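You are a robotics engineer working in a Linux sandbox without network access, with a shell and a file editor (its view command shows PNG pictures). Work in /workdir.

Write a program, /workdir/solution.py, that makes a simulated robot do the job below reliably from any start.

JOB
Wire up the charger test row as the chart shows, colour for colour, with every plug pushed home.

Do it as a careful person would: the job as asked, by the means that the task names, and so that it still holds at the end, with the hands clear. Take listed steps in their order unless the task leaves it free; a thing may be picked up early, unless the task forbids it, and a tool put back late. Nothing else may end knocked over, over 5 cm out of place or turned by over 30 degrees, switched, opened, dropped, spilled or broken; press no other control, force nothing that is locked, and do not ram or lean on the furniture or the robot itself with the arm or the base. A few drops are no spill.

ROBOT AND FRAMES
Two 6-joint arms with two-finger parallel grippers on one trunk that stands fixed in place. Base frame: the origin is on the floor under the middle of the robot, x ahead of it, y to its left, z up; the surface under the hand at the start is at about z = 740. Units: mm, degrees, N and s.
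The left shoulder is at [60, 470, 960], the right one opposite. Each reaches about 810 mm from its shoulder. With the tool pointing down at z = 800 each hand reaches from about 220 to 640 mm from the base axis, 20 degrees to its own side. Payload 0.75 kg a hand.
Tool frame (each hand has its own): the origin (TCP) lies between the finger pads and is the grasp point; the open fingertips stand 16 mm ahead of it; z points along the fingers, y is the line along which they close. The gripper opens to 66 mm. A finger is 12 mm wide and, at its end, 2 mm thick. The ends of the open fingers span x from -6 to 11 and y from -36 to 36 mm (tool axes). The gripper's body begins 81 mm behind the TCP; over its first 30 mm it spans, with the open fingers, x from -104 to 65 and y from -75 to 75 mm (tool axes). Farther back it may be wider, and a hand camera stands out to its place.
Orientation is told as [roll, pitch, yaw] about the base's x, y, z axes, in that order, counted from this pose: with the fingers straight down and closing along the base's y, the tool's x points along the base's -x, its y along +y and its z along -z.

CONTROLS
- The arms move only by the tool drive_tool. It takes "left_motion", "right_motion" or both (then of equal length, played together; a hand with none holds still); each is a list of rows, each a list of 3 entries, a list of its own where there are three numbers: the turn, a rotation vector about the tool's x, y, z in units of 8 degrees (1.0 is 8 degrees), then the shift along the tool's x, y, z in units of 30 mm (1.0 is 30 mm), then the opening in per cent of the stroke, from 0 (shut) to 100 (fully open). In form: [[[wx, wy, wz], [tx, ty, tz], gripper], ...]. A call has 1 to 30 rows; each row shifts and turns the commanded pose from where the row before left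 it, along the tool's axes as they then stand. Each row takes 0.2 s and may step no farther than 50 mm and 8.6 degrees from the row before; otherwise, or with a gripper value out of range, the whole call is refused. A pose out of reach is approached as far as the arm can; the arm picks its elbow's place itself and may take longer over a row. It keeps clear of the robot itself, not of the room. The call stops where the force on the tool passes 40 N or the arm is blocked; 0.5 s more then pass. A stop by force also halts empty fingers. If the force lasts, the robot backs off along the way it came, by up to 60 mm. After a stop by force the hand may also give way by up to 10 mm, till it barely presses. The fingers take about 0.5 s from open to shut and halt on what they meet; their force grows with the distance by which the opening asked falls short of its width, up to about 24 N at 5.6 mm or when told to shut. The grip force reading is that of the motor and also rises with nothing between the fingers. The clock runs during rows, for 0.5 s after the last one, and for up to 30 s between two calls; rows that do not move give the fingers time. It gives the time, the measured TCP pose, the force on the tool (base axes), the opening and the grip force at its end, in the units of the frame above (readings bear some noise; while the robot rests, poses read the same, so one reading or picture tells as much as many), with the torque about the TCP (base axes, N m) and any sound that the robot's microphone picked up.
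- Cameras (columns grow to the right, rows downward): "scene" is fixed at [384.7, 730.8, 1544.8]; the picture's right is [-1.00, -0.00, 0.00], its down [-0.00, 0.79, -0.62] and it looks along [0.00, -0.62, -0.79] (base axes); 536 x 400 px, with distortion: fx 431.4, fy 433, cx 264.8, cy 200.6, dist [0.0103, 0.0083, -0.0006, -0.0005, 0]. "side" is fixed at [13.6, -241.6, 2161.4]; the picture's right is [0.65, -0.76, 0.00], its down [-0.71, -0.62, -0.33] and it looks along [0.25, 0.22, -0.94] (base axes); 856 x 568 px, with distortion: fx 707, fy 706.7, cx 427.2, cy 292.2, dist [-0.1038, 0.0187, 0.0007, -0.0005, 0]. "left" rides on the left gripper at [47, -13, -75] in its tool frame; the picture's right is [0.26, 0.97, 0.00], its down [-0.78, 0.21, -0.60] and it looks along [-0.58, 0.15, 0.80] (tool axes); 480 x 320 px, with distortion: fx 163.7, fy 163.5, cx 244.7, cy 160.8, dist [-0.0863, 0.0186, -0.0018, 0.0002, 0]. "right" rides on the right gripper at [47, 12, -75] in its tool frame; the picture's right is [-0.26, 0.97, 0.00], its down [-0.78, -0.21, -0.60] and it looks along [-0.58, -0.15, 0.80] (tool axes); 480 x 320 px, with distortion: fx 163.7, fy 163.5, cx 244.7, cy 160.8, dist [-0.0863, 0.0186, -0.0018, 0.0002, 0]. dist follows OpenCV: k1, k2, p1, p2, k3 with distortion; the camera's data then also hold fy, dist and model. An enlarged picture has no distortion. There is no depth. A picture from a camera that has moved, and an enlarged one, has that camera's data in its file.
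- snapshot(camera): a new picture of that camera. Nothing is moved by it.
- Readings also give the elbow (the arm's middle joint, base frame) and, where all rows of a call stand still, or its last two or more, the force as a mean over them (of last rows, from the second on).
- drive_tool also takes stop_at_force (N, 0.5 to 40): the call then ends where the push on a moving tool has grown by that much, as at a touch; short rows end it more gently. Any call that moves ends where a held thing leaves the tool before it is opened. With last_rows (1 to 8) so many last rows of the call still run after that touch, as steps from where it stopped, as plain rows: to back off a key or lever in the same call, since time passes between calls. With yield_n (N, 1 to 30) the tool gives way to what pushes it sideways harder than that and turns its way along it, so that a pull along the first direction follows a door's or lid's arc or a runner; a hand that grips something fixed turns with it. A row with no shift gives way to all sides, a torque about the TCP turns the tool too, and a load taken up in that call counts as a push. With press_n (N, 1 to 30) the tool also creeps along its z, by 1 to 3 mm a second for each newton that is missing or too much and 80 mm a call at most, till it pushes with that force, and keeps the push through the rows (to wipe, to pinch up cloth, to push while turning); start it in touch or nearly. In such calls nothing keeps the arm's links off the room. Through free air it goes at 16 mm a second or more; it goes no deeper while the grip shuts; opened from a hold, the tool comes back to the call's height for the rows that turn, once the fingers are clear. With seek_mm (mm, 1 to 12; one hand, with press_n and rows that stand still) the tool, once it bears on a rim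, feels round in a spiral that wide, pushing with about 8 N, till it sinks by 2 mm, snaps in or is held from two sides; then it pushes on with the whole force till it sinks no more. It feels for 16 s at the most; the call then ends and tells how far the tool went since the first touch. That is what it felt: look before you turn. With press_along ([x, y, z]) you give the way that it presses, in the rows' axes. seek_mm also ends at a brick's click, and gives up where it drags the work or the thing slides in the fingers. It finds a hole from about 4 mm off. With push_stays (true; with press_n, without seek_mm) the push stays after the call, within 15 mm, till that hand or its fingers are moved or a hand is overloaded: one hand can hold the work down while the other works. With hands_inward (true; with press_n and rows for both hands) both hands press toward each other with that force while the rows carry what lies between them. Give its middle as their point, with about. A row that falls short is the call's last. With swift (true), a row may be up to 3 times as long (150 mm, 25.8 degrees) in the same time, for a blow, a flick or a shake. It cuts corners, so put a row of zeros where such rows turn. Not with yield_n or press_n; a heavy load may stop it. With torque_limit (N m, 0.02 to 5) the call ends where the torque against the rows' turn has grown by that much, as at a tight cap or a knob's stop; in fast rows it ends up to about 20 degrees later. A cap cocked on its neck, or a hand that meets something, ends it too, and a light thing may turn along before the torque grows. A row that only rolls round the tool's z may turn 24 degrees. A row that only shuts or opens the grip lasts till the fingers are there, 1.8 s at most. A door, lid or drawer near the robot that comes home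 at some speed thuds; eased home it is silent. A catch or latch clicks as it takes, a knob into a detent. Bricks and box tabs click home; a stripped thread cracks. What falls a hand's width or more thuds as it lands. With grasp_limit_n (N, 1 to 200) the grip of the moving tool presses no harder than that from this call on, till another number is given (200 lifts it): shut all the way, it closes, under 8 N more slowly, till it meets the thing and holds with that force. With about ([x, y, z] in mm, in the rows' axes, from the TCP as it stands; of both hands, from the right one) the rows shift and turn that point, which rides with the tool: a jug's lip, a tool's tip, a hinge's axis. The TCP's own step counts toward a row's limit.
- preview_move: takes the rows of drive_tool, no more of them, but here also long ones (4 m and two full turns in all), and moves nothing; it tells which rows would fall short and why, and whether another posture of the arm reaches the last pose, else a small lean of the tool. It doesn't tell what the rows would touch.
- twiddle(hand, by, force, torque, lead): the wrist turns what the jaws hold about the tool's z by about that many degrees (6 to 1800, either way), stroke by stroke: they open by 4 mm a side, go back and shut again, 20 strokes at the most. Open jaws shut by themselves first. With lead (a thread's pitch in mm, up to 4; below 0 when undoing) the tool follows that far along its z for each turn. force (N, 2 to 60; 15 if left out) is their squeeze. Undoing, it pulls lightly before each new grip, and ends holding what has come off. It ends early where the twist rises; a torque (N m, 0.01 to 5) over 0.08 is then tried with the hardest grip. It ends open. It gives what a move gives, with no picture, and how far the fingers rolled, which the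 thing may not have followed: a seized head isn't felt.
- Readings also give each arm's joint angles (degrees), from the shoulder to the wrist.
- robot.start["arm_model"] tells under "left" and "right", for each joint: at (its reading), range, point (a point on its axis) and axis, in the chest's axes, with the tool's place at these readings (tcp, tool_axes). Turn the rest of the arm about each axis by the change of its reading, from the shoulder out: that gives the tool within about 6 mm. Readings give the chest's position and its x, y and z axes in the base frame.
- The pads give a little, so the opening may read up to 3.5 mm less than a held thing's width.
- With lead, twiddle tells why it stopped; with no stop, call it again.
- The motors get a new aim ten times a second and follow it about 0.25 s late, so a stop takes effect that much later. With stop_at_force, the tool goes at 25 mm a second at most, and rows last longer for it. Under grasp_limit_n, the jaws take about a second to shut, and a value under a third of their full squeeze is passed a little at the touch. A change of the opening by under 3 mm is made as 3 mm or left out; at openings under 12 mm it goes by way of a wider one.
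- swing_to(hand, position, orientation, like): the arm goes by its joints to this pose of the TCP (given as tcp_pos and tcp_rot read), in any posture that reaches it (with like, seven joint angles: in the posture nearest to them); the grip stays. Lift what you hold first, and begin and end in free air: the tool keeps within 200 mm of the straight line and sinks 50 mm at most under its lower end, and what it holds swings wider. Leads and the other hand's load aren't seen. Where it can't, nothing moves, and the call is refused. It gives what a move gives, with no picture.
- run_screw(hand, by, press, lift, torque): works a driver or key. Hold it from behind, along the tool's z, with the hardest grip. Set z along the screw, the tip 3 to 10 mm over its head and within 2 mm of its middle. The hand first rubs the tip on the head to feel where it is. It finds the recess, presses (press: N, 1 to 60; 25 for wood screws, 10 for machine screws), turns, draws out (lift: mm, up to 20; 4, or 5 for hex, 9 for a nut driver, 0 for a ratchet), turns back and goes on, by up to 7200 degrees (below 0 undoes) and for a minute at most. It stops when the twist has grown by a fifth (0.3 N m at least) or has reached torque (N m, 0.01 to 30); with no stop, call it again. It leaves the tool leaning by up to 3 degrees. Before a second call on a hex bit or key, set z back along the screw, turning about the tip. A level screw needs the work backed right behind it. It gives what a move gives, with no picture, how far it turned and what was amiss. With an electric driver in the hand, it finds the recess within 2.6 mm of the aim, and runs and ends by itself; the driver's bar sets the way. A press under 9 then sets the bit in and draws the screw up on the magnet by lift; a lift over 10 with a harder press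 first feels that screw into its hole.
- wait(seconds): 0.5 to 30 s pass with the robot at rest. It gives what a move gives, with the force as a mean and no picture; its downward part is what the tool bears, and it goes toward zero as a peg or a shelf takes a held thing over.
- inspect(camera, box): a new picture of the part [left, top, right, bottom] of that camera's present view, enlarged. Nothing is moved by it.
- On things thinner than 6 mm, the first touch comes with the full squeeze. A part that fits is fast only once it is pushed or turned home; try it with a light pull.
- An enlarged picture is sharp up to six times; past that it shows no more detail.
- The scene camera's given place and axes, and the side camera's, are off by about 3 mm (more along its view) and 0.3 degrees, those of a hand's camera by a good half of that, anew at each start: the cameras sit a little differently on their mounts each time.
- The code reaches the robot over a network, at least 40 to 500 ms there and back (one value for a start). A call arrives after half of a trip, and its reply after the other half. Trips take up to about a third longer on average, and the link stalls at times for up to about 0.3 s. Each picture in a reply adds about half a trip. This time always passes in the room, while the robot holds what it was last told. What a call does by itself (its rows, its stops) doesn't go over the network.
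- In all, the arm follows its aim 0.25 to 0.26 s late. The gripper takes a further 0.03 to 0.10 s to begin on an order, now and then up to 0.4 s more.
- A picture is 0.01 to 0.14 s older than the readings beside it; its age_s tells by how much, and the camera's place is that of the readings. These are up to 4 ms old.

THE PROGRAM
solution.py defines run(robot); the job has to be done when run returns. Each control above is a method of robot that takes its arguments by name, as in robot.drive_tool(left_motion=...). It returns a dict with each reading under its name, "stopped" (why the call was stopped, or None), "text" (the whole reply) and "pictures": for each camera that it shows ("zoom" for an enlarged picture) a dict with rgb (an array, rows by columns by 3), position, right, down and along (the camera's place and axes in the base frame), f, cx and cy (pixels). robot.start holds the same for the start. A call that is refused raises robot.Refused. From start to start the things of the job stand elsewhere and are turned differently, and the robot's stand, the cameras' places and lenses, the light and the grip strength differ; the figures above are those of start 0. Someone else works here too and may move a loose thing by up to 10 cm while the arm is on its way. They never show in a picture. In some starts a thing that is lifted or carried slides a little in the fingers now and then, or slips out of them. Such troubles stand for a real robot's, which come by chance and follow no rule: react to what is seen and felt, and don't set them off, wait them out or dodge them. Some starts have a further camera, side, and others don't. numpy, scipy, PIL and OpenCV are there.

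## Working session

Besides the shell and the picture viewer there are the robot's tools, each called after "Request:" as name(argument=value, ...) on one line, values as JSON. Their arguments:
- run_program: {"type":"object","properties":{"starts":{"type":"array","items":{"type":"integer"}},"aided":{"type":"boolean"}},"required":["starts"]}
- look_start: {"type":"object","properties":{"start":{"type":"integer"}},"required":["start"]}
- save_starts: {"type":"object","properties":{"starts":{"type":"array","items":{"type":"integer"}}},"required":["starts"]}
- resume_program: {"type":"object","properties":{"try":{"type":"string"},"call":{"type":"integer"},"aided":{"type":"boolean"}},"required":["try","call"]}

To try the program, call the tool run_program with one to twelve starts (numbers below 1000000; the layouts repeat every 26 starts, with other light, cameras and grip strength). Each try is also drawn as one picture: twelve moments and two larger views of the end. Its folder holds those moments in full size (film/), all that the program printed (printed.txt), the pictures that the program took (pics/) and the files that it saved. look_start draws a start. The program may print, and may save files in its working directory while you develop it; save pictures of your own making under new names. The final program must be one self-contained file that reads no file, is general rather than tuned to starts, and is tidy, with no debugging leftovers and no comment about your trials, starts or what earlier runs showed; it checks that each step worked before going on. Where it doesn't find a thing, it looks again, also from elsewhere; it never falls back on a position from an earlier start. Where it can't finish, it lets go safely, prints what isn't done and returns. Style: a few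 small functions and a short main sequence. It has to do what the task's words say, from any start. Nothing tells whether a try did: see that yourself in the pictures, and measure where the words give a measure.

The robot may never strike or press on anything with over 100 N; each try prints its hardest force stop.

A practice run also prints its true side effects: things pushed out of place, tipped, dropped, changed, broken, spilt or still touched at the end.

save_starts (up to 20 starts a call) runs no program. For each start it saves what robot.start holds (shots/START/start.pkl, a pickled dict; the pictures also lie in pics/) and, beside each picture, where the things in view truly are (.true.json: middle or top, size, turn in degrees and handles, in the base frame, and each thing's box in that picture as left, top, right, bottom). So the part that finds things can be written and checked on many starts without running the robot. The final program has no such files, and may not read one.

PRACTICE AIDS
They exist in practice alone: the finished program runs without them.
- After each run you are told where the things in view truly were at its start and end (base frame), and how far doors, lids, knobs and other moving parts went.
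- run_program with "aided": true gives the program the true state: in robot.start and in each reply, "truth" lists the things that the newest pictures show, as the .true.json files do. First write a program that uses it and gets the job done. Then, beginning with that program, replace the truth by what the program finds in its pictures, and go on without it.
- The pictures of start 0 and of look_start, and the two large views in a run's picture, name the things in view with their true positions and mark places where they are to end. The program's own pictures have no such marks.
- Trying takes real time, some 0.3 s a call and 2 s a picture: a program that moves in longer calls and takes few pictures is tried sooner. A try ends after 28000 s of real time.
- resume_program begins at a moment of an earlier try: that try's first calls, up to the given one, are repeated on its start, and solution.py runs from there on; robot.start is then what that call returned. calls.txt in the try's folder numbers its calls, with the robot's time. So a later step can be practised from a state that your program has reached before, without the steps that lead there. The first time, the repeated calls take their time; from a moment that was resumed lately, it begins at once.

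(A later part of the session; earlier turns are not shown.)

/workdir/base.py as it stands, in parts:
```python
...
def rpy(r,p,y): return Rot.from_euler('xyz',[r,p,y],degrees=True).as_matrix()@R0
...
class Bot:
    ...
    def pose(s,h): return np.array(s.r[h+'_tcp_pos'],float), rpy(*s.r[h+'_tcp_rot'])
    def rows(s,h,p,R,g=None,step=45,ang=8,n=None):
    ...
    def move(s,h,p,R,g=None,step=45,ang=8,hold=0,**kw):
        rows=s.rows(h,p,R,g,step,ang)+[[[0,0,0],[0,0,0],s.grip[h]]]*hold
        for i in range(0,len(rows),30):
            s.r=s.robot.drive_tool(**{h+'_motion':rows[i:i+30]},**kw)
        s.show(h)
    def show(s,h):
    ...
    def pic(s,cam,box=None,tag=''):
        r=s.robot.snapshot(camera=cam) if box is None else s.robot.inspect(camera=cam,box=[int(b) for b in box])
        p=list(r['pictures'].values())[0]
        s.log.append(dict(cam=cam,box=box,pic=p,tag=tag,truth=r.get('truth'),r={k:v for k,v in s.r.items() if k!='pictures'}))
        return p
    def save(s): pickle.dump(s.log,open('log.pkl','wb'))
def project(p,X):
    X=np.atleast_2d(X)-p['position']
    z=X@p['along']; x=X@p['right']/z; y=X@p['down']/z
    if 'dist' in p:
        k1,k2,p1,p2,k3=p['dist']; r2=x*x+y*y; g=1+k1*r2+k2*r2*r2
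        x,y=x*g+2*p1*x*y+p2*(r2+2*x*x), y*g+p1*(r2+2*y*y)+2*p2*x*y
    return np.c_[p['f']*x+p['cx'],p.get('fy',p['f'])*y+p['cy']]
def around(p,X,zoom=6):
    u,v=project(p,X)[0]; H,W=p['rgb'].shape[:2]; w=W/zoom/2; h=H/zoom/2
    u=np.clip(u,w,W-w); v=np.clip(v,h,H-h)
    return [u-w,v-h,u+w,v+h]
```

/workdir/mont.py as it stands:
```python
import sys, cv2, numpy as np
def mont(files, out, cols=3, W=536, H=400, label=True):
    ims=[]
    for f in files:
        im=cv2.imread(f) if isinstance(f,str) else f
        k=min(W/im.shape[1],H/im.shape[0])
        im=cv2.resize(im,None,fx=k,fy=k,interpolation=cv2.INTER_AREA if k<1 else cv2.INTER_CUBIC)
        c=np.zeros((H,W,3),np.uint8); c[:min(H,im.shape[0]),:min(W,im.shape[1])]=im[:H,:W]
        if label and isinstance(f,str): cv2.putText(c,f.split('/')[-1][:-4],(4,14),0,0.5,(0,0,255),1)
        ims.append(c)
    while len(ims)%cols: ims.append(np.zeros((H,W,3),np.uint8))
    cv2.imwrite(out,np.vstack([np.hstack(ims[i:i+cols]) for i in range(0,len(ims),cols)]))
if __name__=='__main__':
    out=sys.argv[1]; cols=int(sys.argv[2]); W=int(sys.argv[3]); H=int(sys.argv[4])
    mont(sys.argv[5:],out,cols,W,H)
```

View /workdir/m.png

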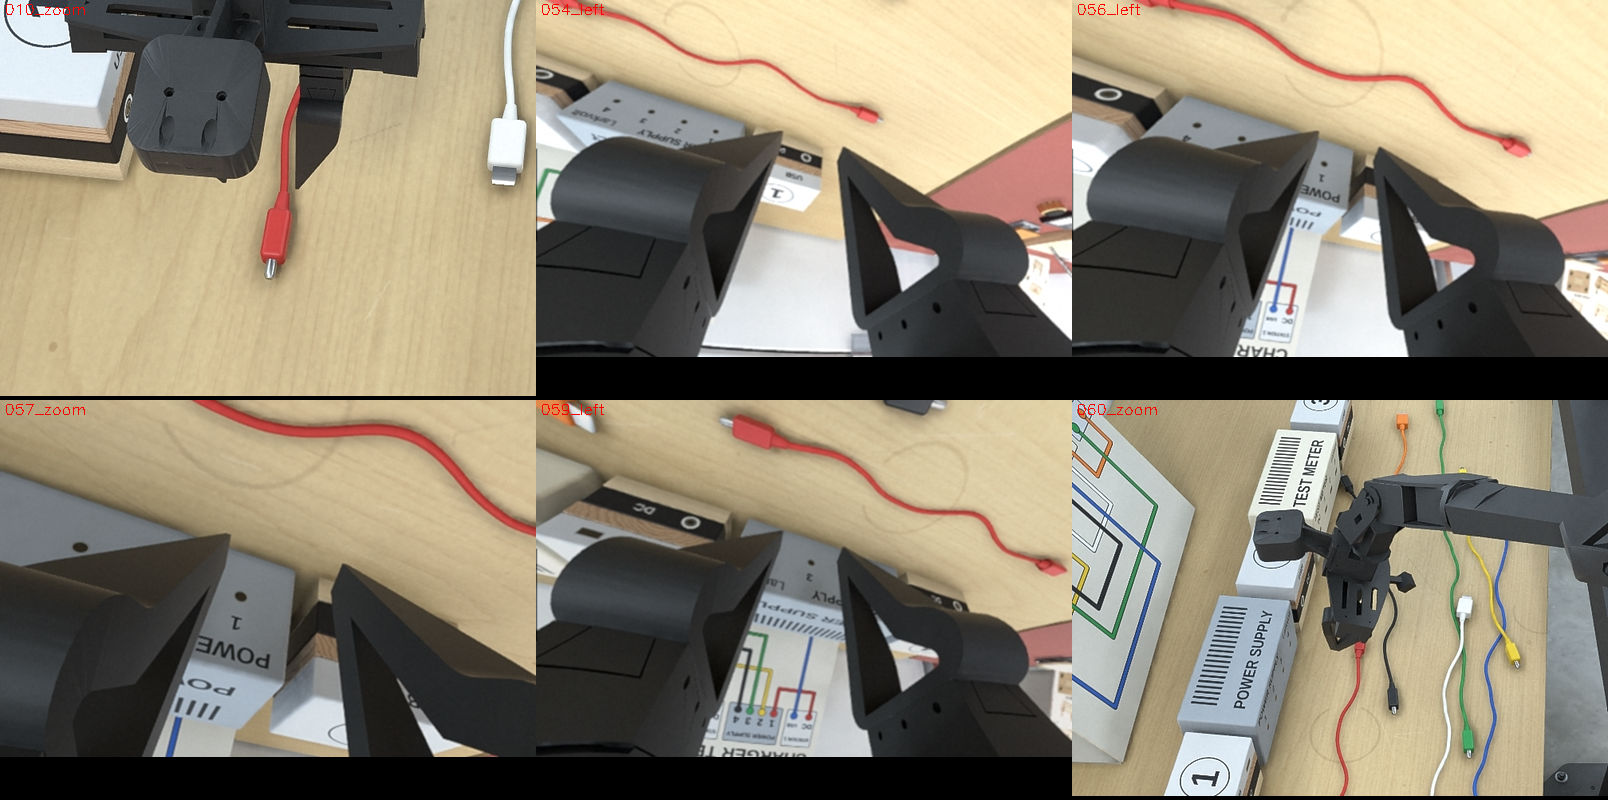

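```bash
cd /workdir; cat > e2.py <<'EOF'
def run(robot):
    b=Bot(robot); S=robot.start['pictures']
    T=robot.start['truth']
    b.move('left',[260,470,1080],rpy(0,0,0)); b.move('right',[260,-470,1080],rpy(0,0,0))
    for cam in ('scene','side'):
        b.pic(cam)
        for y in (330,200,70,-60,-190,-320):
            b.pic(cam,around(S[cam],[540+0.1*y,y,790],3.2 if cam=='scene' else 4.5))
    b.save()
EOF
cat base.py e2.py > solution.py
```

```text
(no output)
```

Request:
run_program(starts=[3,4,13,22], aided=true)

```text
start 3: the program ran to its end; ended at 7 s after 16 calls; force stops 0; side effects: none; picture: runs/005_start3/film.png
truly, at the start (base frame, mm): red lead middle [480.0, 178.0, 743.0]; red plug middle [458.0, 340.0, 746.0], turned 8.0 degrees; red plug middle [501.0, 17.0, 746.0], turned -172.0 degrees; yellow lead middle [353.0, -262.0, 743.0]; yellow plug middle [364.0, -94.0, 746.0], turned -4.0 degrees; yellow plug middle [343.0, -430.0, 746.0], turned 176.0 degrees; green lead middle [336.0, -100.0, 743.0]; green plug middle [367.0, 212.0, 746.0], turned -5.0 degrees; green plug middle [303.0, -412.0, 746.0], turned 175.0 degrees; black lead middle [432.0, -47.0, 743.0]; black plug middle [415.0, 151.0, 746.0], turned 6.0 degrees; black plug middle [452.0, -244.0, 746.0], turned -172.0 degrees; blue lead middle [340.0, 11.0, 745.0]; blue plug middle [354.0, 324.0, 746.0], turned -3.0 degrees; blue plug middle [319.0, -302.0, 750.0], turned 174.0 degrees; white lead middle [391.0, 166.0, 743.0]
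truly, at the end (base frame, mm): red lead middle [480.0, 178.0, 743.0]; red plug middle [458.0, 340.0, 746.0], turned 8.0 degrees; red plug middle [501.0, 17.0, 746.0], turned -172.0 degrees; yellow lead middle [353.0, -262.0, 743.0]; yellow plug middle [364.0, -94.0, 746.0], turned -4.0 degrees; yellow plug middle [343.0, -430.0, 746.0], turned 176.0 degrees; green lead middle [336.0, -100.0, 743.0]; green plug middle [367.0, 212.0, 746.0], turned -5.0 degrees; green plug middle [303.0, -412.0, 746.0], turned 175.0 degrees; black lead middle [432.0, -47.0, 743.0]; black plug middle [415.0, 151.0, 746.0], turned 6.0 degrees; black plug middle [452.0, -244.0, 746.0], turned -172.0 degrees; blue lead middle [340.0, 11.0, 745.0]; blue plug middle [354.0, 324.0, 746.0], turned -3.0 degrees; blue plug middle [319.0, -302.0, 750.0], turned 174.0 degrees; white lead middle [391.0, 166.0, 743.0]
t=2.7 left cmd [ 260.  470. 1080.] [0. 0. 0.] got [260.5, 470.4, 1077.4] [-0.8, 0.2, -0.1] F [11.0, -1.1, 4.8] op 65.9 0.1 q [-0.9, -29.8, 0.0, 114.6, 0.8, 95.5, -0.9] None
t=4.8 right cmd [ 260. -470. 1080.] [0. 0. 0.] got [264.1, -468.5, 1076.0] [0.4, 0.3, 0.2] F [9.8, 0.3, 4.6] op 65.9 0.1 q [0.1, -29.1, 0.0, 114.4, 0.4, 95.0, -0.2] None

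start 4: the program ran to its end; ended at 11 s after 16 calls; force stops 0; side effects: none; picture: runs/005_start4/film.png
truly, at the start (base frame, mm): red lead middle [484.0, 133.0, 743.0]; red plug middle [499.0, 295.0, 746.0], turned -7.0 degrees; red plug middle [483.0, -30.0, 746.0], turned -176.0 degrees; yellow lead middle [336.0, -267.0, 744.0]; yellow plug middle [319.0, -100.0, 746.0], turned 6.0 degrees; yellow plug middle [344.0, -435.0, 746.0], turned 179.0 degrees; green lead middle [387.0, 6.0, 742.0]; green plug middle [463.0, 312.0, 746.0], turned -13.0 degrees; green plug middle [312.0, -298.0, 746.0], turned 178.0 degrees; black lead middle [405.0, -23.0, 744.0]; black plug middle [284.0, 129.0, 746.0], turned 48.0 degrees; black plug middle [470.0, -207.0, 746.0], turned -174.0 degrees; blue lead middle [292.0, -54.0, 742.0]; blue plug middle [354.0, 255.0, 746.0], turned -11.0 degrees; blue plug middle [230.0, -363.0, 746.0], turned 169.0 degrees; white lead middle [473.0, 262.0, 744.0]
truly, at the end (base frame, mm): red lead middle [484.0, 133.0, 743.0]; red plug middle [499.0, 295.0, 746.0], turned -7.0 degrees; red plug middle [483.0, -30.0, 746.0], turned -176.0 degrees; yellow lead middle [336.0, -267.0, 744.0]; yellow plug middle [319.0, -100.0, 746.0], turned 6.0 degrees; yellow plug middle [344.0, -435.0, 746.0], turned 179.0 degrees; green lead middle [387.0, 6.0, 742.0]; green plug middle [463.0, 312.0, 746.0], turned -13.0 degrees; green plug middle [312.0, -298.0, 746.0], turned 178.0 degrees; black lead middle [405.0, -23.0, 744.0]; black plug middle [284.0, 129.0, 746.0], turned 48.0 degrees; black plug middle [470.0, -207.0, 746.0], turned -174.0 degrees; blue lead middle [292.0, -54.0, 742.0]; blue plug middle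 [354.0, 255.0, 746.0], turned -11.0 degrees; blue plug middle [230.0, -363.0, 746.0], turned 169.0 degrees; white lead middle [473.0, 262.0, 744.0]
t=2.5 left cmd [ 260.  470. 1080.] [0. 0. 0.] got [262.1, 469.0, 1082.1] [-1.0, 0.1, -0.2] F [9.5, -0.4, 5.2] op 66.0 0.1 q [-0.7, -29.5, 0.0, 113.4, 1.0, 96.2, -0.8] None
t=5.1 right cmd [ 260. -470. 1080.] [0. 0. 0.] got [261.2, -470.7, 1071.8] [0.7, 0.6, 0.1] F [3.9, 0.5, -4.6] op 66.0 0.0 q [-0.9, -29.5, 0.0, 115.5, 0.7, 94.7, -1.0] None

start 13: the program ran to its end; ended at 12 s after 16 calls; force stops 0; side effects: none; picture: runs/005_start13/film.png
truly, at the start (base frame, mm): red lead middle [514.0, 186.0, 743.0]; red plug middle [534.0, 347.0, 746.0], turned -7.0 degrees; red plug middle [493.0, 24.0, 746.0], turned 173.0 degrees; yellow lead middle [335.0, -298.0, 743.0]; yellow plug middle [349.0, -130.0, 746.0], turned -5.0 degrees; yellow plug middle [322.0, -465.0, 746.0], turned 175.0 degrees; green lead middle [313.0, -106.0, 743.0]; green plug middle [376.0, 202.0, 747.0], turned -17.0 degrees; green plug middle [261.0, -418.0, 746.0], turned 171.0 degrees; black lead middle [416.0, -129.0, 743.0]; black plug middle [435.0, 69.0, 746.0], turned -5.0 degrees; black plug middle [398.0, -327.0, 746.0], turned 175.0 degrees; blue lead middle [352.0, 97.0, 744.0]; blue plug middle [428.0, 399.0, 746.0], turned -14.0 degrees; blue plug middle [263.0, -201.0, 746.0], turned 172.0 degrees; white lead middle [355.0, 179.0, 743.0]
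truly, at the end (base frame, mm): red lead middle [514.0, 186.0, 743.0]; red plug middle [534.0, 347.0, 746.0], turned -7.0 degrees; red plug middle [493.0, 24.0, 746.0], turned 173.0 degrees; yellow lead middle [335.0, -298.0, 743.0]; yellow plug middle [349.0, -130.0, 746.0], turned -5.0 degrees; yellow plug middle [322.0, -465.0, 746.0], turned 175.0 degrees; green lead middle [313.0, -106.0, 743.0]; green plug middle [376.0, 202.0, 747.0], turned -17.0 degrees; green plug middle [261.0, -418.0, 746.0], turned 171.0 degrees; black lead middle [416.0, -129.0, 743.0]; black plug middle [435.0, 69.0, 746.0], turned -5.0 degrees; black plug middle [398.0, -327.0, 746.0], turned 175.0 degrees; blue lead middle [352.0, 97.0, 744.0]; blue plug middle [428.0, 399.0, 746.0], turned -14.0 degrees; blue plug middle [263.0, -201.0, 746.0], turned 172.0 degrees; white lead middle [355.0, 179.0, 743.0]
t=2.5 left cmd [ 260.  470. 1080.] [0. 0. 0.] got [262.6, 468.6, 1077.3] [-0.8, 0.2, -0.1] F [7.1, 0.6, 1.7] op 65.9 0.1 q [-0.4, -29.4, 0.0, 114.3, 0.8, 95.3, -0.5] None
t=4.6 right cmd [ 260. -470. 1080.] [0. 0. 0.] got [262.7, -469.2, 1080.2] [0.1, -0.2, 0.1] F [9.0, 0.4, 3.6] op 65.9 0.2 q [0.1, -29.6, 0.0, 114.0, 0.1, 95.5, 0.0] None

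start 22: the program ran to its end; ended at 8 s after 16 calls; force stops 0; side effects: none; picture: runs/005_start22/film.png
truly, at the start (base frame, mm): red lead middle [542.0, 280.0, 743.0]; red plug middle [546.0, 443.0, 746.0], turned -2.0 degrees; red plug middle [537.0, 117.0, 746.0], turned 178.0 degrees; yellow lead middle [416.0, -151.0, 745.0]; yellow plug middle [423.0, 16.0, 747.0], turned 3.0 degrees; yellow plug middle [407.0, -319.0, 746.0], turned 178.0 degrees; green lead middle [452.0, 107.0, 746.0]; green plug middle [499.0, 418.0, 746.0], turned -10.0 degrees; green plug middle [408.0, -202.0, 747.0], turned 165.0 degrees; black lead middle [451.0, 39.0, 744.0]; black plug middle [508.0, 227.0, 746.0], turned -23.0 degrees; black plug middle [402.0, -153.0, 748.0], turned 164.0 degrees; blue lead middle [431.0, 187.0, 743.0]; blue plug middle [410.0, 501.0, 746.0], turned 4.0 degrees; blue plug middle [460.0, -124.0, 746.0], turned 179.0 degrees; white lead middle [437.0, 266.0, 744.0]
truly, at the end (base frame, mm): red lead middle [542.0, 280.0, 743.0]; red plug middle [546.0, 443.0, 746.0], turned -2.0 degrees; red plug middle [537.0, 117.0, 746.0], turned 178.0 degrees; yellow lead middle [416.0, -151.0, 745.0]; yellow plug middle [423.0, 16.0, 747.0], turned 3.0 degrees; yellow plug middle [407.0, -319.0, 746.0], turned 178.0 degrees; green lead middle [452.0, 107.0, 746.0]; green plug middle [499.0, 418.0, 746.0], turned -10.0 degrees; green plug middle [408.0, -202.0, 747.0], turned 165.0 degrees; black lead middle [451.0, 39.0, 744.0]; black plug middle [508.0, 227.0, 746.0], turned -23.0 degrees; black plug middle [402.0, -153.0, 748.0], turned 164.0 degrees; blue lead middle [431.0, 187.0, 743.0]; blue plug middle [410.0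, 501.0, 746.0], turned 4.0 degrees; blue plug middle [460.0, -124.0, 746.0], turned 179.0 degrees; white lead middle [437.0, 266.0, 744.0]
t=2.0 left cmd [ 260.  470. 1080.] [0. 0. 0.] got [262.1, 470.5, 1079.8] [-0.6, 0.0, -0.2] F [10.1, -0.3, 4.3] op 65.9 0.1 q [-0.7, -29.6, 0.0, 114.0, 0.6, 95.6, -0.9] None
t=4.7 right cmd [ 260. -470. 1080.] [0. 0. 0.] got [265.5, -469.9, 1077.0] [1.0, 0.1, 0.1] F [10.1, -0.5, 4.5] op 65.9 0.1 q [-0.9, -28.9, 0.0, 114.1, 1.0, 95.0, -1.0] None
```

```bash
cd /workdir; cat > ortho.py <<'EOF'
from base import *
def ortho(p,o,u,v,nu,nv,res):
    a,b=np.meshgrid((np.arange(int(nu/res))+.5)*res,(np.arange(int(nv/res))+.5)*res)
    X=np.array(o,float)+a[...,None]*np.array(u,float)+b[...,None]*np.array(v,float)
    uv=project(p,X.reshape(-1,3)).reshape(*a.shape,2).astype(np.float32)
    H,W=p['rgb'].shape[:2]
    ok=(uv[...,0]>1)&(uv[...,0]<W-2)&(uv[...,1]>1)&(uv[...,1]<H-2)&(((X-p['position'])@p['along'])>0)
    return cv2.remap(p['rgb'],uv[...,0],uv[...,1],cv2.INTER_CUBIC),ok
def mosaic(ps,*a):
    S=0;Wt=0
    for p in ps:
        im,ok=ortho(p,*a); S=S+im*ok[...,None].astype(float); Wt=Wt+ok
    return (S/np.maximum(Wt,1)[...,None]).astype(np.uint8)
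EOF
python3 -c "
from ortho import *
out=[]
for s in (3,4,13):
    L=pickle.load(open(f'runs/005_start{s}/log.pkl','rb'))
    ps=[l['pic'] for l in L if l['cam']=='side' and l['box'] is not None]
    im=mosaic(ps,[700,400,815],[0,-1,0],[-1,0,0],800,220,0.5)
    out.append(im)
cv2.imwrite('m.png',np.vstack(out)[:,:,::-1])
"
```

```text
(no output)
```

View /workdir/m.png

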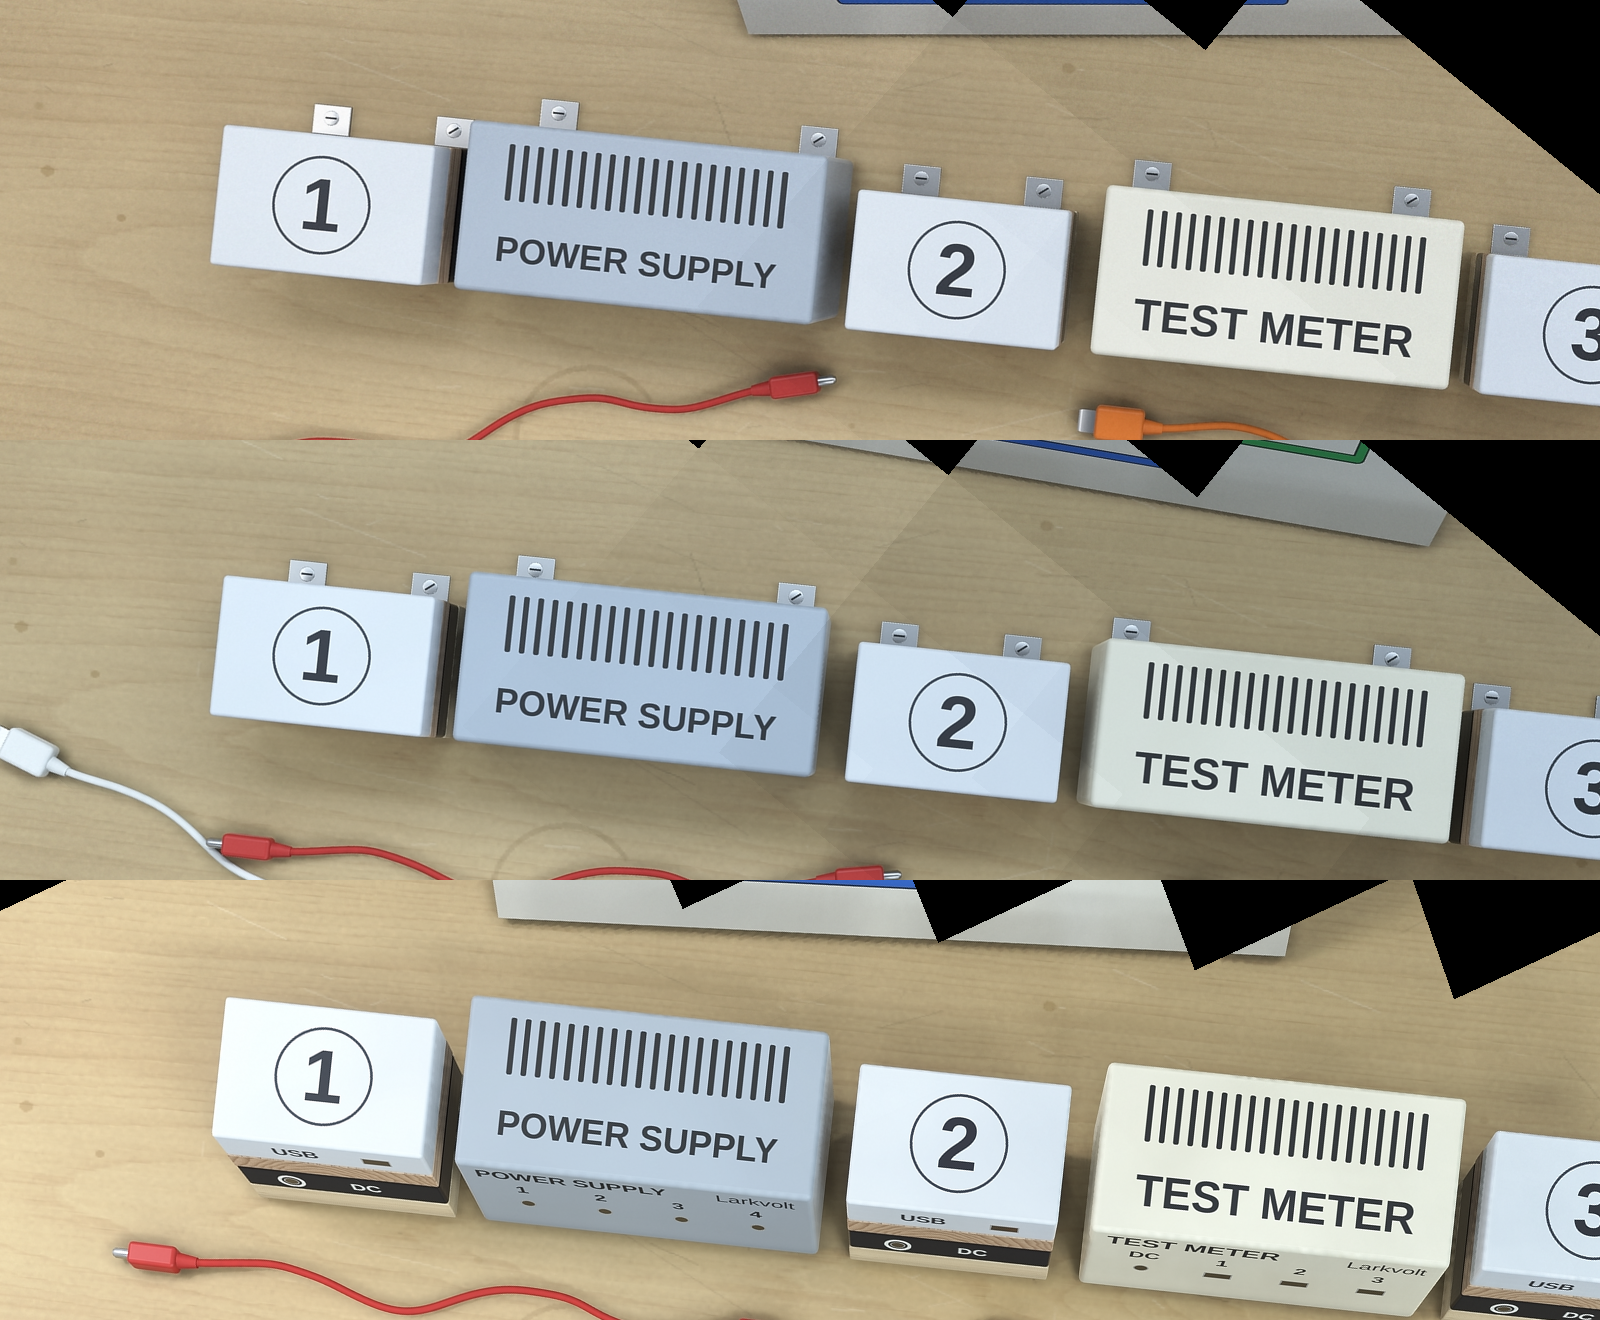

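```bash
cd /workdir; python3 -c "
from ortho import *
out=[]
a=np.radians(-5.6); n=np.array([np.cos(a),np.sin(a),0]); u=np.array([np.sin(a),-np.cos(a),0])
for s,cam,x0 in ((3,'scene',568.5),(4,'scene',563),(13,'scene',572),(13,'side',572)):
    L=pickle.load(open(f'runs/005_start{s}/log.pkl','rb'))
    ps=[l['pic'] for l in L if l['cam']==cam and l['box'] is not None]
    im=mosaic(ps,np.array([x0,294.5,840])-20*u,u,[0,0,-1],800,120,0.5)
    out.append(im)
cv2.imwrite('m.png',np.vstack(out)[:,:,::-1])
"
```

```text
(no output)
```

View /workdir/m.png

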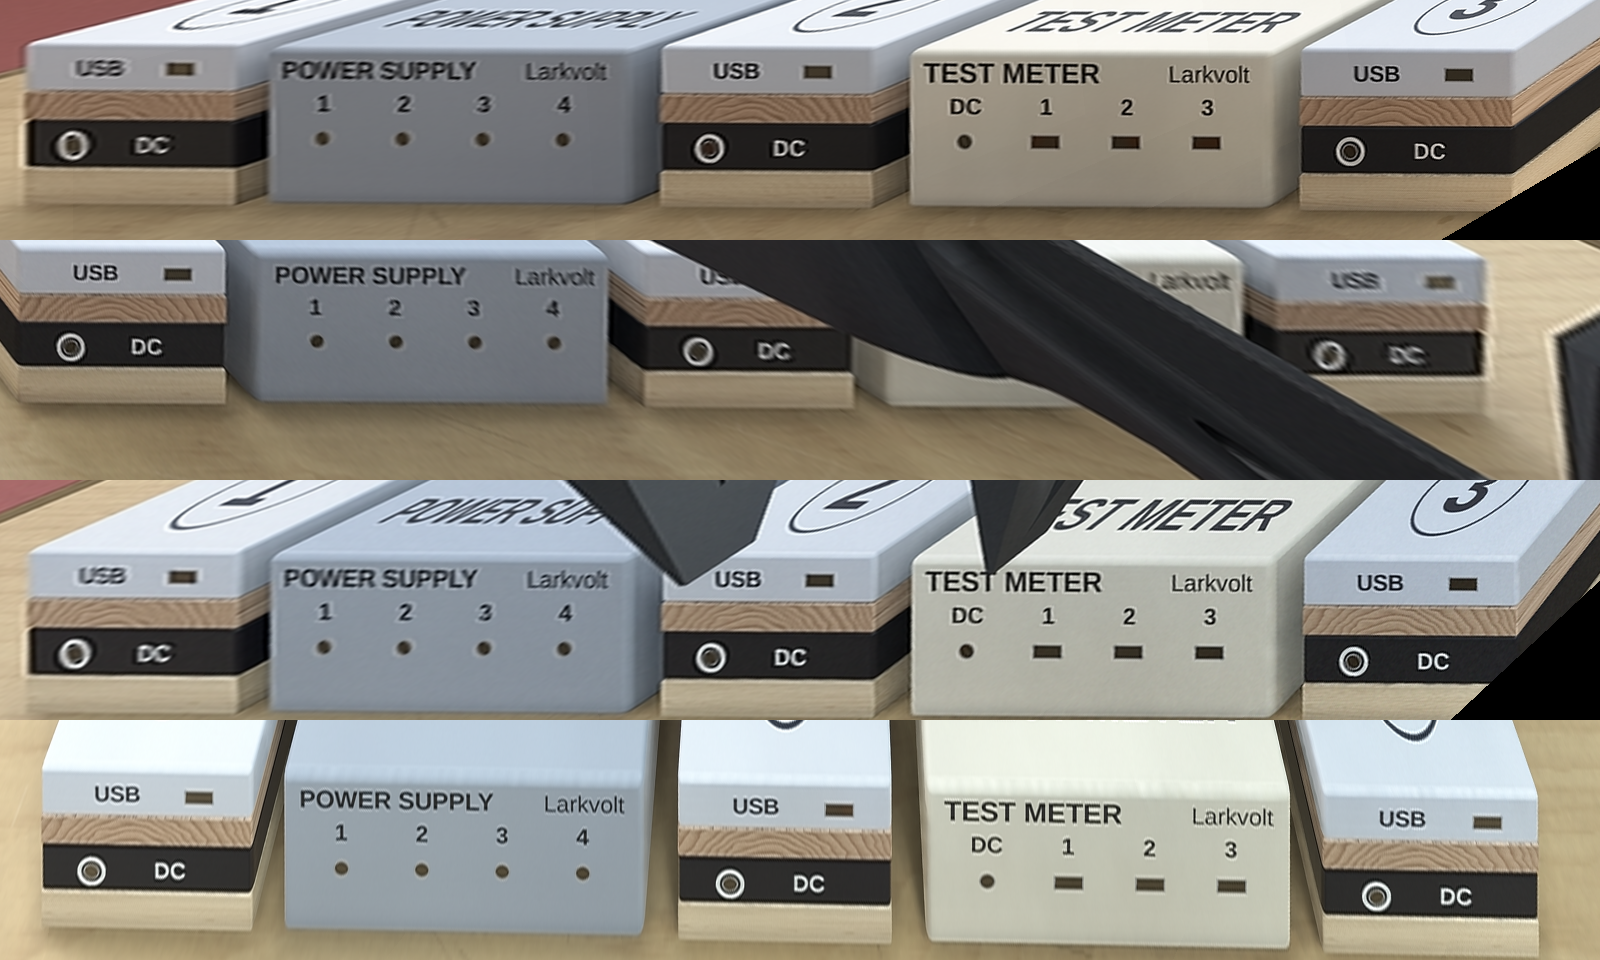

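```bash
cd /workdir; cat > e3.py <<'EOF'
def run(robot):
    b=Bot(robot); S=robot.start['pictures']
    T=[t for t in robot.start['truth'] if 'plug' in t['name']]
    b.move('left',[260,470,1080],rpy(0,0,0)); b.move('right',[260,-470,1080],rpy(0,0,0))
    for i in (0,1,2,8,9):
        b.pic('side',around(S['side'],T[i]['centre'],6),tag=i)
    h='left'
    for i in (0,8):
        c=np.array(T[i]['centre'])
        for yaw,pitch in ((90,30),(90,-10),(0,0),(0,-20),(-90,0)):
            R=rpy(0,pitch,yaw+T[i]['yaw'])
            p=c-R@np.array([15,0,50])
            if p[2]<795: p[2]=795
            b.move(h,p+[0,0,70],R); b.move(h,p,R,hold=2)
            q=b.pic(h,tag=i); b.pic(h,around(q,c,3),tag=i)
            b.move(h,p+[0,0,70],R)
    b.save()
EOF
sed -i 's/^        s.show(h)$/        if VERB: s.show(h)/; s/^R0=/VERB=False\nR0=/' base.py
cat base.py e3.py > solution.py
```

```text
(no output)
```

Request:
run_program(starts=[4], aided=true)

```text
start 4: the program ran to its end; ended at 72 s after 57 calls; force stops 0; side effects: none; picture: runs/006_start4/film.png
truly, at the start (base frame, mm): red lead middle [484.0, 133.0, 743.0]; red plug middle [499.0, 295.0, 746.0], turned -7.0 degrees; red plug middle [483.0, -30.0, 746.0], turned -176.0 degrees; yellow lead middle [336.0, -267.0, 744.0]; yellow plug middle [319.0, -100.0, 746.0], turned 6.0 degrees; yellow plug middle [344.0, -435.0, 746.0], turned 179.0 degrees; green lead middle [387.0, 6.0, 742.0]; green plug middle [463.0, 312.0, 746.0], turned -13.0 degrees; green plug middle [312.0, -298.0, 746.0], turned 178.0 degrees; black lead middle [405.0, -23.0, 744.0]; black plug middle [284.0, 129.0, 746.0], turned 48.0 degrees; black plug middle [470.0, -207.0, 746.0], turned -174.0 degrees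; blue lead middle [292.0, -54.0, 742.0]; blue plug middle [354.0, 255.0, 746.0], turned -11.0 degrees; blue plug middle [230.0, -363.0, 746.0], turned 169.0 degrees; white lead middle [473.0, 262.0, 744.0]
truly, at the end (base frame, mm): red lead middle [484.0, 133.0, 743.0]; red plug middle [499.0, 295.0, 746.0], turned -7.0 degrees; red plug middle [483.0, -30.0, 746.0], turned -176.0 degrees; yellow lead middle [336.0, -267.0, 744.0]; yellow plug middle [319.0, -100.0, 746.0], turned 6.0 degrees; yellow plug middle [344.0, -435.0, 746.0], turned 179.0 degrees; green lead middle [387.0, 6.0, 742.0]; green plug middle [463.0, 312.0, 746.0], turned -13.0 degrees; green plug middle [312.0, -298.0, 746.0], turned 178.0 degrees; black lead middle [405.0, -23.0, 744.0]; black plug middle [284.0, 129.0, 746.0], turned 48.0 degrees; black plug middle [470.0, -207.0, 746.0], turned -174.0 degrees; blue lead middle [292.0, -54.0, 742.0]; blue plug middle [354.0, 255.0, 746.0], turned -11.0 degrees; blue plug middle [230.0, -363.0, 746.0], turned 169.0 degrees; white lead middle [473.0, 262.0, 744.0]
```

```bash
cd /workdir; python3 -c "
from ortho import *
from mont import mont
L=pickle.load(open(f'runs/006_start4/log.pkl','rb'))
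ims=[l['pic']['rgb'][:,:,::-1] for l in L if l['cam']=='left' and l['box'] is not None]
T=[t for t in L[0]['truth'] if 'plug' in t['name']]
for l in L[:5]:
    if l['tag'] not in (0,8): continue
    t=T[l['tag']]; a=np.radians(t['yaw']+90); u=np.array([np.cos(a),np.sin(a),0]); v=np.array([np.sin(a),-np.cos(a),0])
    im,_=ortho(l['pic'],np.array(t['centre'])-40*u-25*v,u,v,80,53.4,1/6)
    ims.append(im[:,:,::-1].copy())
mont(ims,'m.png',4,480,320)
"
```

```text
(no output)
```

View /workdir/m.png

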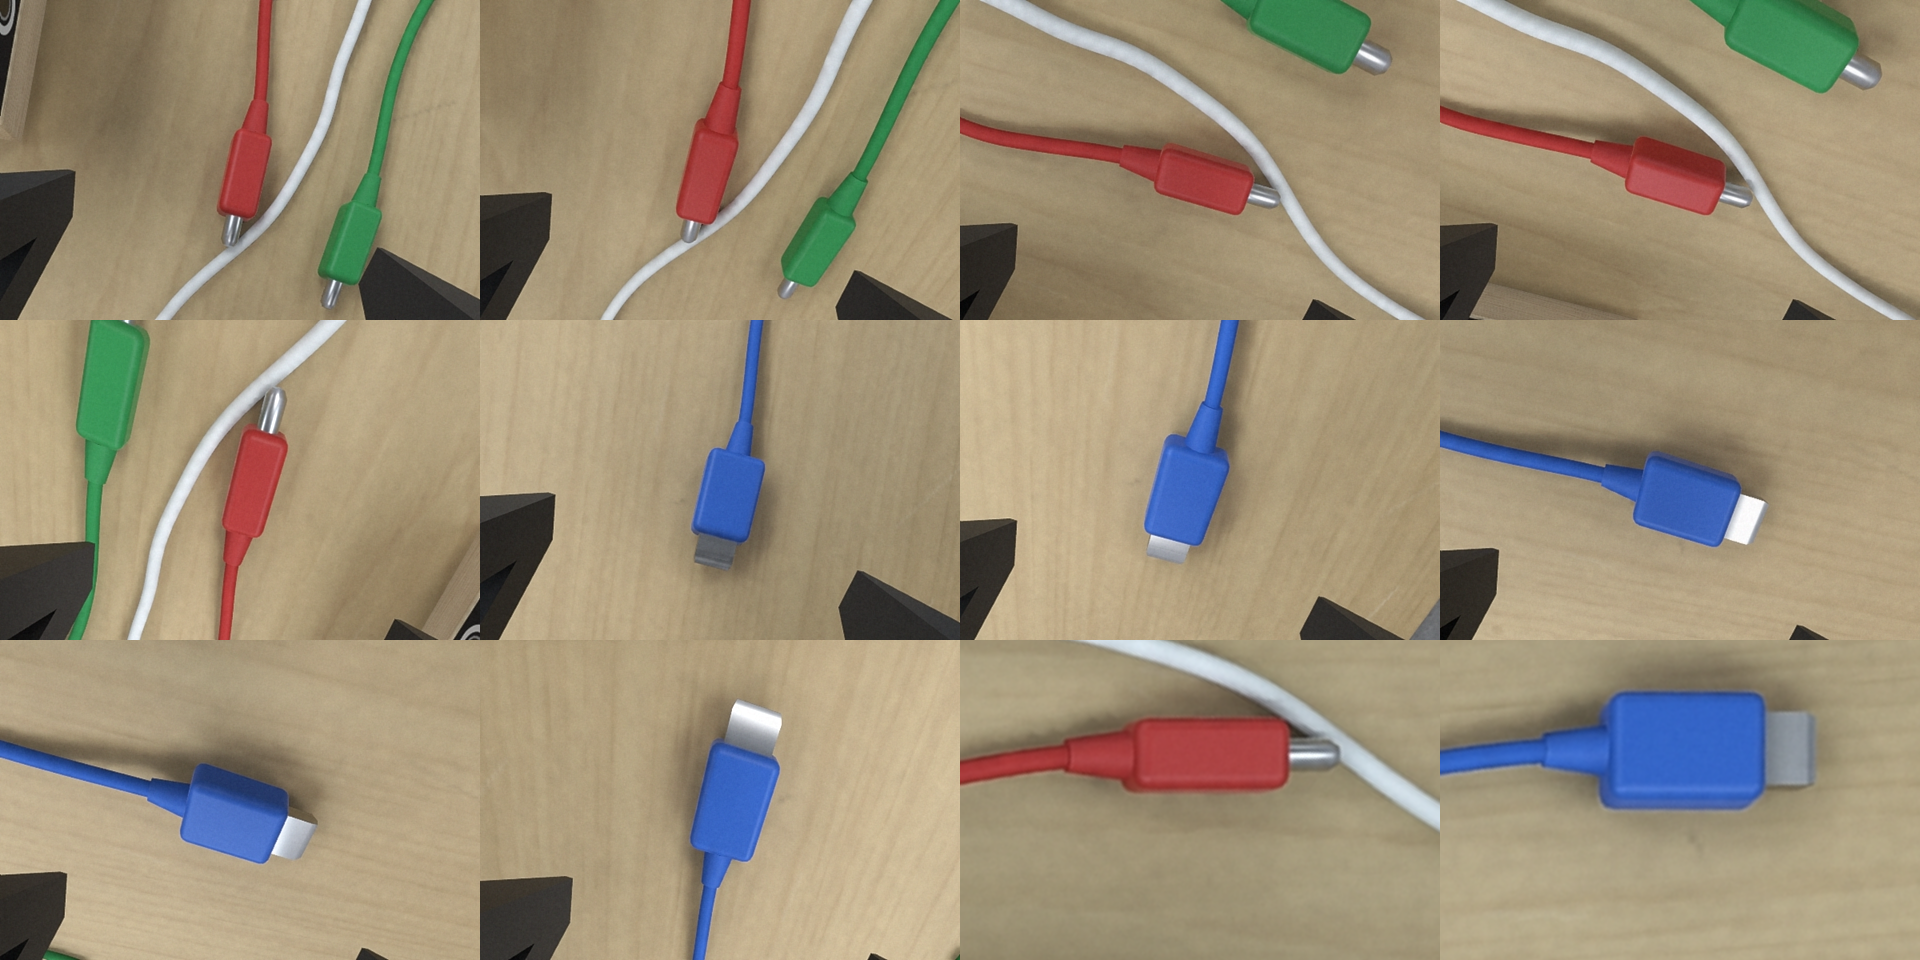

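```bash
cd /workdir; cat >> base.py <<'EOF'
class Kin:
    def __init__(s,start,h):
        m=start['arm_model'][h]; k=[0,1,3,4,5,6]
        s.q0=np.array(m['at'])[k]; s.range=np.array(m['range'])[k]
        s.pt=np.array(m['point'])[k]+start['chest position']; s.ax=np.array(m['axis'])[k]; s.ax/=np.linalg.norm(s.ax,axis=1)[:,None]
        s.p=np.array(m['tcp'])+start['chest position']; s.R=Rot.from_matrix(np.array(m['tool_axes']).T).as_matrix()
    def fk(s,q,full=False):
        R=np.eye(3); t=np.zeros(3); A=[];P=[]
        for a,p,d in zip(s.ax,s.pt,np.radians(np.array(q)-s.q0)):
            A.append(R@a); P.append(R@p+t)
            Rj=Rot.from_rotvec(a*d).as_matrix(); t=t+R@(p-Rj@p); R=R@Rj
        p=R@s.p+t
        if not full: return p,R@s.R
        A=np.array(A);P=np.array(P)
        return p,R@s.R,np.vstack([np.cross(A,p-P).T,A.T]),A,P
    def ik(s,p,R,q):
        q=np.array(q,float)
        for i in range(40):
            p1,R1,J,_,_=s.fk(q,True)
            e=np.r_[p-p1,Rot.from_matrix(R@R1.T).as_rotvec()]
            d=np.degrees(np.linalg.solve(J,e)); m=np.abs(d).max()
            q+=d*min(1,15/max(m,1e-9))
            if m<1e-4: break
        return q
def joints(r,h): return np.array(r[h+'_joint angles'])[[0,1,3,4,5,6]]
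EOF
cat > e4.py <<'EOF'
def dither(b,K,h,p,R,amp,n=10):
    q=K.ik(p,R,joints(b.r,h)); rows=[]
    for k in range(n):
        a=amp*(1-k/n)*(-1)**k
        pp,RR=K.fk(q+a)
        rows+=b.rows(h,pp,RR,n=1)
    rows+=b.rows(h,p,R,n=1)
    b.r=b.robot.drive_tool(**{h+'_motion':rows})
    pr,Rr=b.pose(h)
    return K.ik(pr,Rr,q)-q, pr-p
def run(robot):
    b=Bot(robot); rng=np.random.default_rng(0)
    for h,sg in (('left',1),('right',-1)):
        b.move(h,[400,sg*300,1050],rpy(0,-60,0))
        for g in (100,75,50,27,18,0):
            b.move(h,*b.cmd[h],g=g,hold=4); b.pic(h,tag='finger')
            if g in (50,18): b.pic(h,[160,90,320,197],tag='fingerzoom')
        b.move(h,[260,sg*470,1080],rpy(0,0,0),g=100)
    h='left'; K=Kin(robot.start,h); R=rpy(0,-20,0)
    for amp in (0,0.5,1,1.5):
        for t in range(4):
            b.move(h,np.array([450,200,900])+rng.normal(size=3)*20,rpy(*(rng.normal(size=3)*4+[0,-20,0])))
            b.move(h,[450,200,900],R)
            print(amp,*dither(b,K,h,np.array([450,200,900.]),R,amp*np.array([1,-1,1,1.5,1.5,1.5])))
    O=np.array([526.8,-74.7,740]); Rr=Rot.from_euler('z',-5.6,degrees=True).as_matrix()
    for h,sg in (('left',1),('right',-1)):
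        K=Kin(robot.start,h)
        for i in range(30):
            y=sg*rng.uniform(-60,360)
            if i%2==0:
                P=O+Rr@[rng.uniform(-110,-40),y,rng.uniform(60,160)]; R=rpy(rng.uniform(-5,5),rng.uniform(-35,0),rng.uniform(-15,15)-5.6)
            else:
                P=O+Rr@[rng.uniform(-200,-80),y,rng.uniform(70,160)]; R=rpy(0,rng.uniform(-25,0),rng.choice([-1,1])*rng.uniform(60,90))
            b.move(h,P,R,hold=2); b.pic(h,tag='row')
        b.move(h,[260,sg*470,1080],rpy(0,0,0),g=100)
    b.pic('scene',tag='scene'); b.pic('side',tag='scene')
    b.save()
    pickle.dump({k:v for k,v in robot.start.items() if k!='pictures'},open('start.pkl','wb'))
EOF
cat base.py e4.py > solution.py
```

```text
(no output)
```

Request:
run_program(starts=[4])

```text
start 4: the program ran to its end; ended at 329 s after 204 calls; force stops 1, the hardest at 40 N; side effects: none; picture: runs/007_start4/film.png
truly, at the start (base frame, mm): red lead middle [484.0, 133.0, 743.0]; red plug middle [499.0, 295.0, 746.0], turned -7.0 degrees; red plug middle [483.0, -30.0, 746.0], turned -176.0 degrees; yellow lead middle [336.0, -267.0, 744.0]; yellow plug middle [319.0, -100.0, 746.0], turned 6.0 degrees; yellow plug middle [344.0, -435.0, 746.0], turned 179.0 degrees; green lead middle [387.0, 6.0, 742.0]; green plug middle [463.0, 312.0, 746.0], turned -13.0 degrees; green plug middle [312.0, -298.0, 746.0], turned 178.0 degrees; black lead middle [405.0, -23.0, 744.0]; black plug middle [284.0, 129.0, 746.0], turned 48.0 degrees; black plug middle [470.0, -207.0, 746.0], turned -174.0 degrees; blue lead middle [292.0, -54.0, 742.0]; blue plug middle [354.0, 255.0, 746.0], turned -11.0 degrees; blue plug middle [230.0, -363.0, 746.0], turned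 169.0 degrees; white lead middle [473.0, 262.0, 744.0]
truly, at the end (base frame, mm): red lead middle [484.0, 133.0, 743.0]; red plug middle [499.0, 295.0, 746.0], turned -7.0 degrees; red plug middle [483.0, -30.0, 746.0], turned -176.0 degrees; yellow lead middle [338.0, -267.0, 744.0]; yellow plug middle [320.0, -100.0, 746.0], turned 9.0 degrees; yellow plug middle [344.0, -435.0, 746.0], turned 179.0 degrees; green lead middle [388.0, 13.0, 742.0]; green plug middle [463.0, 321.0, 746.0], turned -15.0 degrees; green plug middle [312.0, -294.0, 746.0], turned 171.0 degrees; black lead middle [405.0, -23.0, 744.0]; black plug middle [284.0, 129.0, 746.0], turned 48.0 degrees; black plug middle [470.0, -207.0, 746.0], turned -174.0 degrees; blue lead middle [292.0, -54.0, 742.0]; blue plug middle [354.0, 255.0, 746.0], turned -11.0 degrees; blue plug middle [230.0, -363.0, 746.0], turned 169.0 degrees; white lead middle [474.0, 300.0, 744.0]
0 [ 0.38 -0.8   0.13 -0.19 -0.14  0.99] [-1.1 -2.7  6.1]
0 [-0.27 -0.22  0.92  0.42 -0.28 -0.38] [-2.8  3.6 -3.4]
0 [-0.09 -0.39  0.36  0.3  -0.39 -0.1 ] [-0.6  0.1  1.3]
0 [-0.13  0.17  0.4  -0.05 -0.32  0.22] [-0.5  1.7 -3.3]
0.5 [0.06 0.69 0.33 0.47 0.08 0.07] [-3.4  0.7 -7.9]
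0.5 [-0.07  0.57  0.06  0.57  0.14 -0.21] [-1.8  0.5 -5.5]
0.5 [-0.1   0.54 -0.17  0.57 -0.02 -0.2 ] [-0.3 -0.6 -3.9]
0.5 [-0.13  0.93 -0.07  0.72 -0.11 -0.32] [-1.  -0.2 -7.7]
1 [-0.02  0.91 -0.18  0.48  0.11 -0.18] [-1.  -0.4 -6.9]
1 [-0.2  -0.05 -0.1   0.45 -0.07 -0.24] [0.7 0.  0.7]
1 [-0.08 -0.1   0.23  0.51  0.01 -0.2 ] [-1.5  0.5 -0.8]
1 [-0.03 -0.56  0.38  0.21 -0.13  0.08] [-1.2  0.5  2.4]
1.5 [-0.26 -0.25  0.61  0.27 -0.37 -0.06] [-1.   2.4 -1.3]
1.5 [-0.22 -0.1   0.04  0.33  0.25 -0.25] [-0.2  1.7  0.2]
1.5 [-0.25  0.11 -0.21  0.66  0.31 -0.6 ] [ 0.1  0.7 -0.4]
1.5 [-0.36 -0.57  0.28  0.74  0.15 -0.6 ] [-0.8  2.2  2.5]
```

```bash
cd /workdir; python3 -c "
from ortho import *
from mont import mont
L=pickle.load(open(f'runs/007_start4/log.pkl','rb'))
for i,l in enumerate(L):
    if l['r']['stopped']: print(i,l['r']['stopped'],l['r'][l['cam']+'_tcp_pos'],l['r'][l['cam']+'_tcp_rot'])
ims=[l['pic']['rgb'][:,:,::-1] for l in L if l['tag'].startswith('finger')][:8]
ims+=[l['pic']['rgb'][:,:,::-1] for l in L if l['tag']=='row'][:8]
mont(ims,'m.png',4,480,320)
"
```

```text
30 stopped in row 12 (left hand): the force on the tool passed its limit at 40 N (the readings are from after the stop); the commanded pose is now the measured one [462.1, 206.8, 765.5] [-13.8, -11.6, 25.4]
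```

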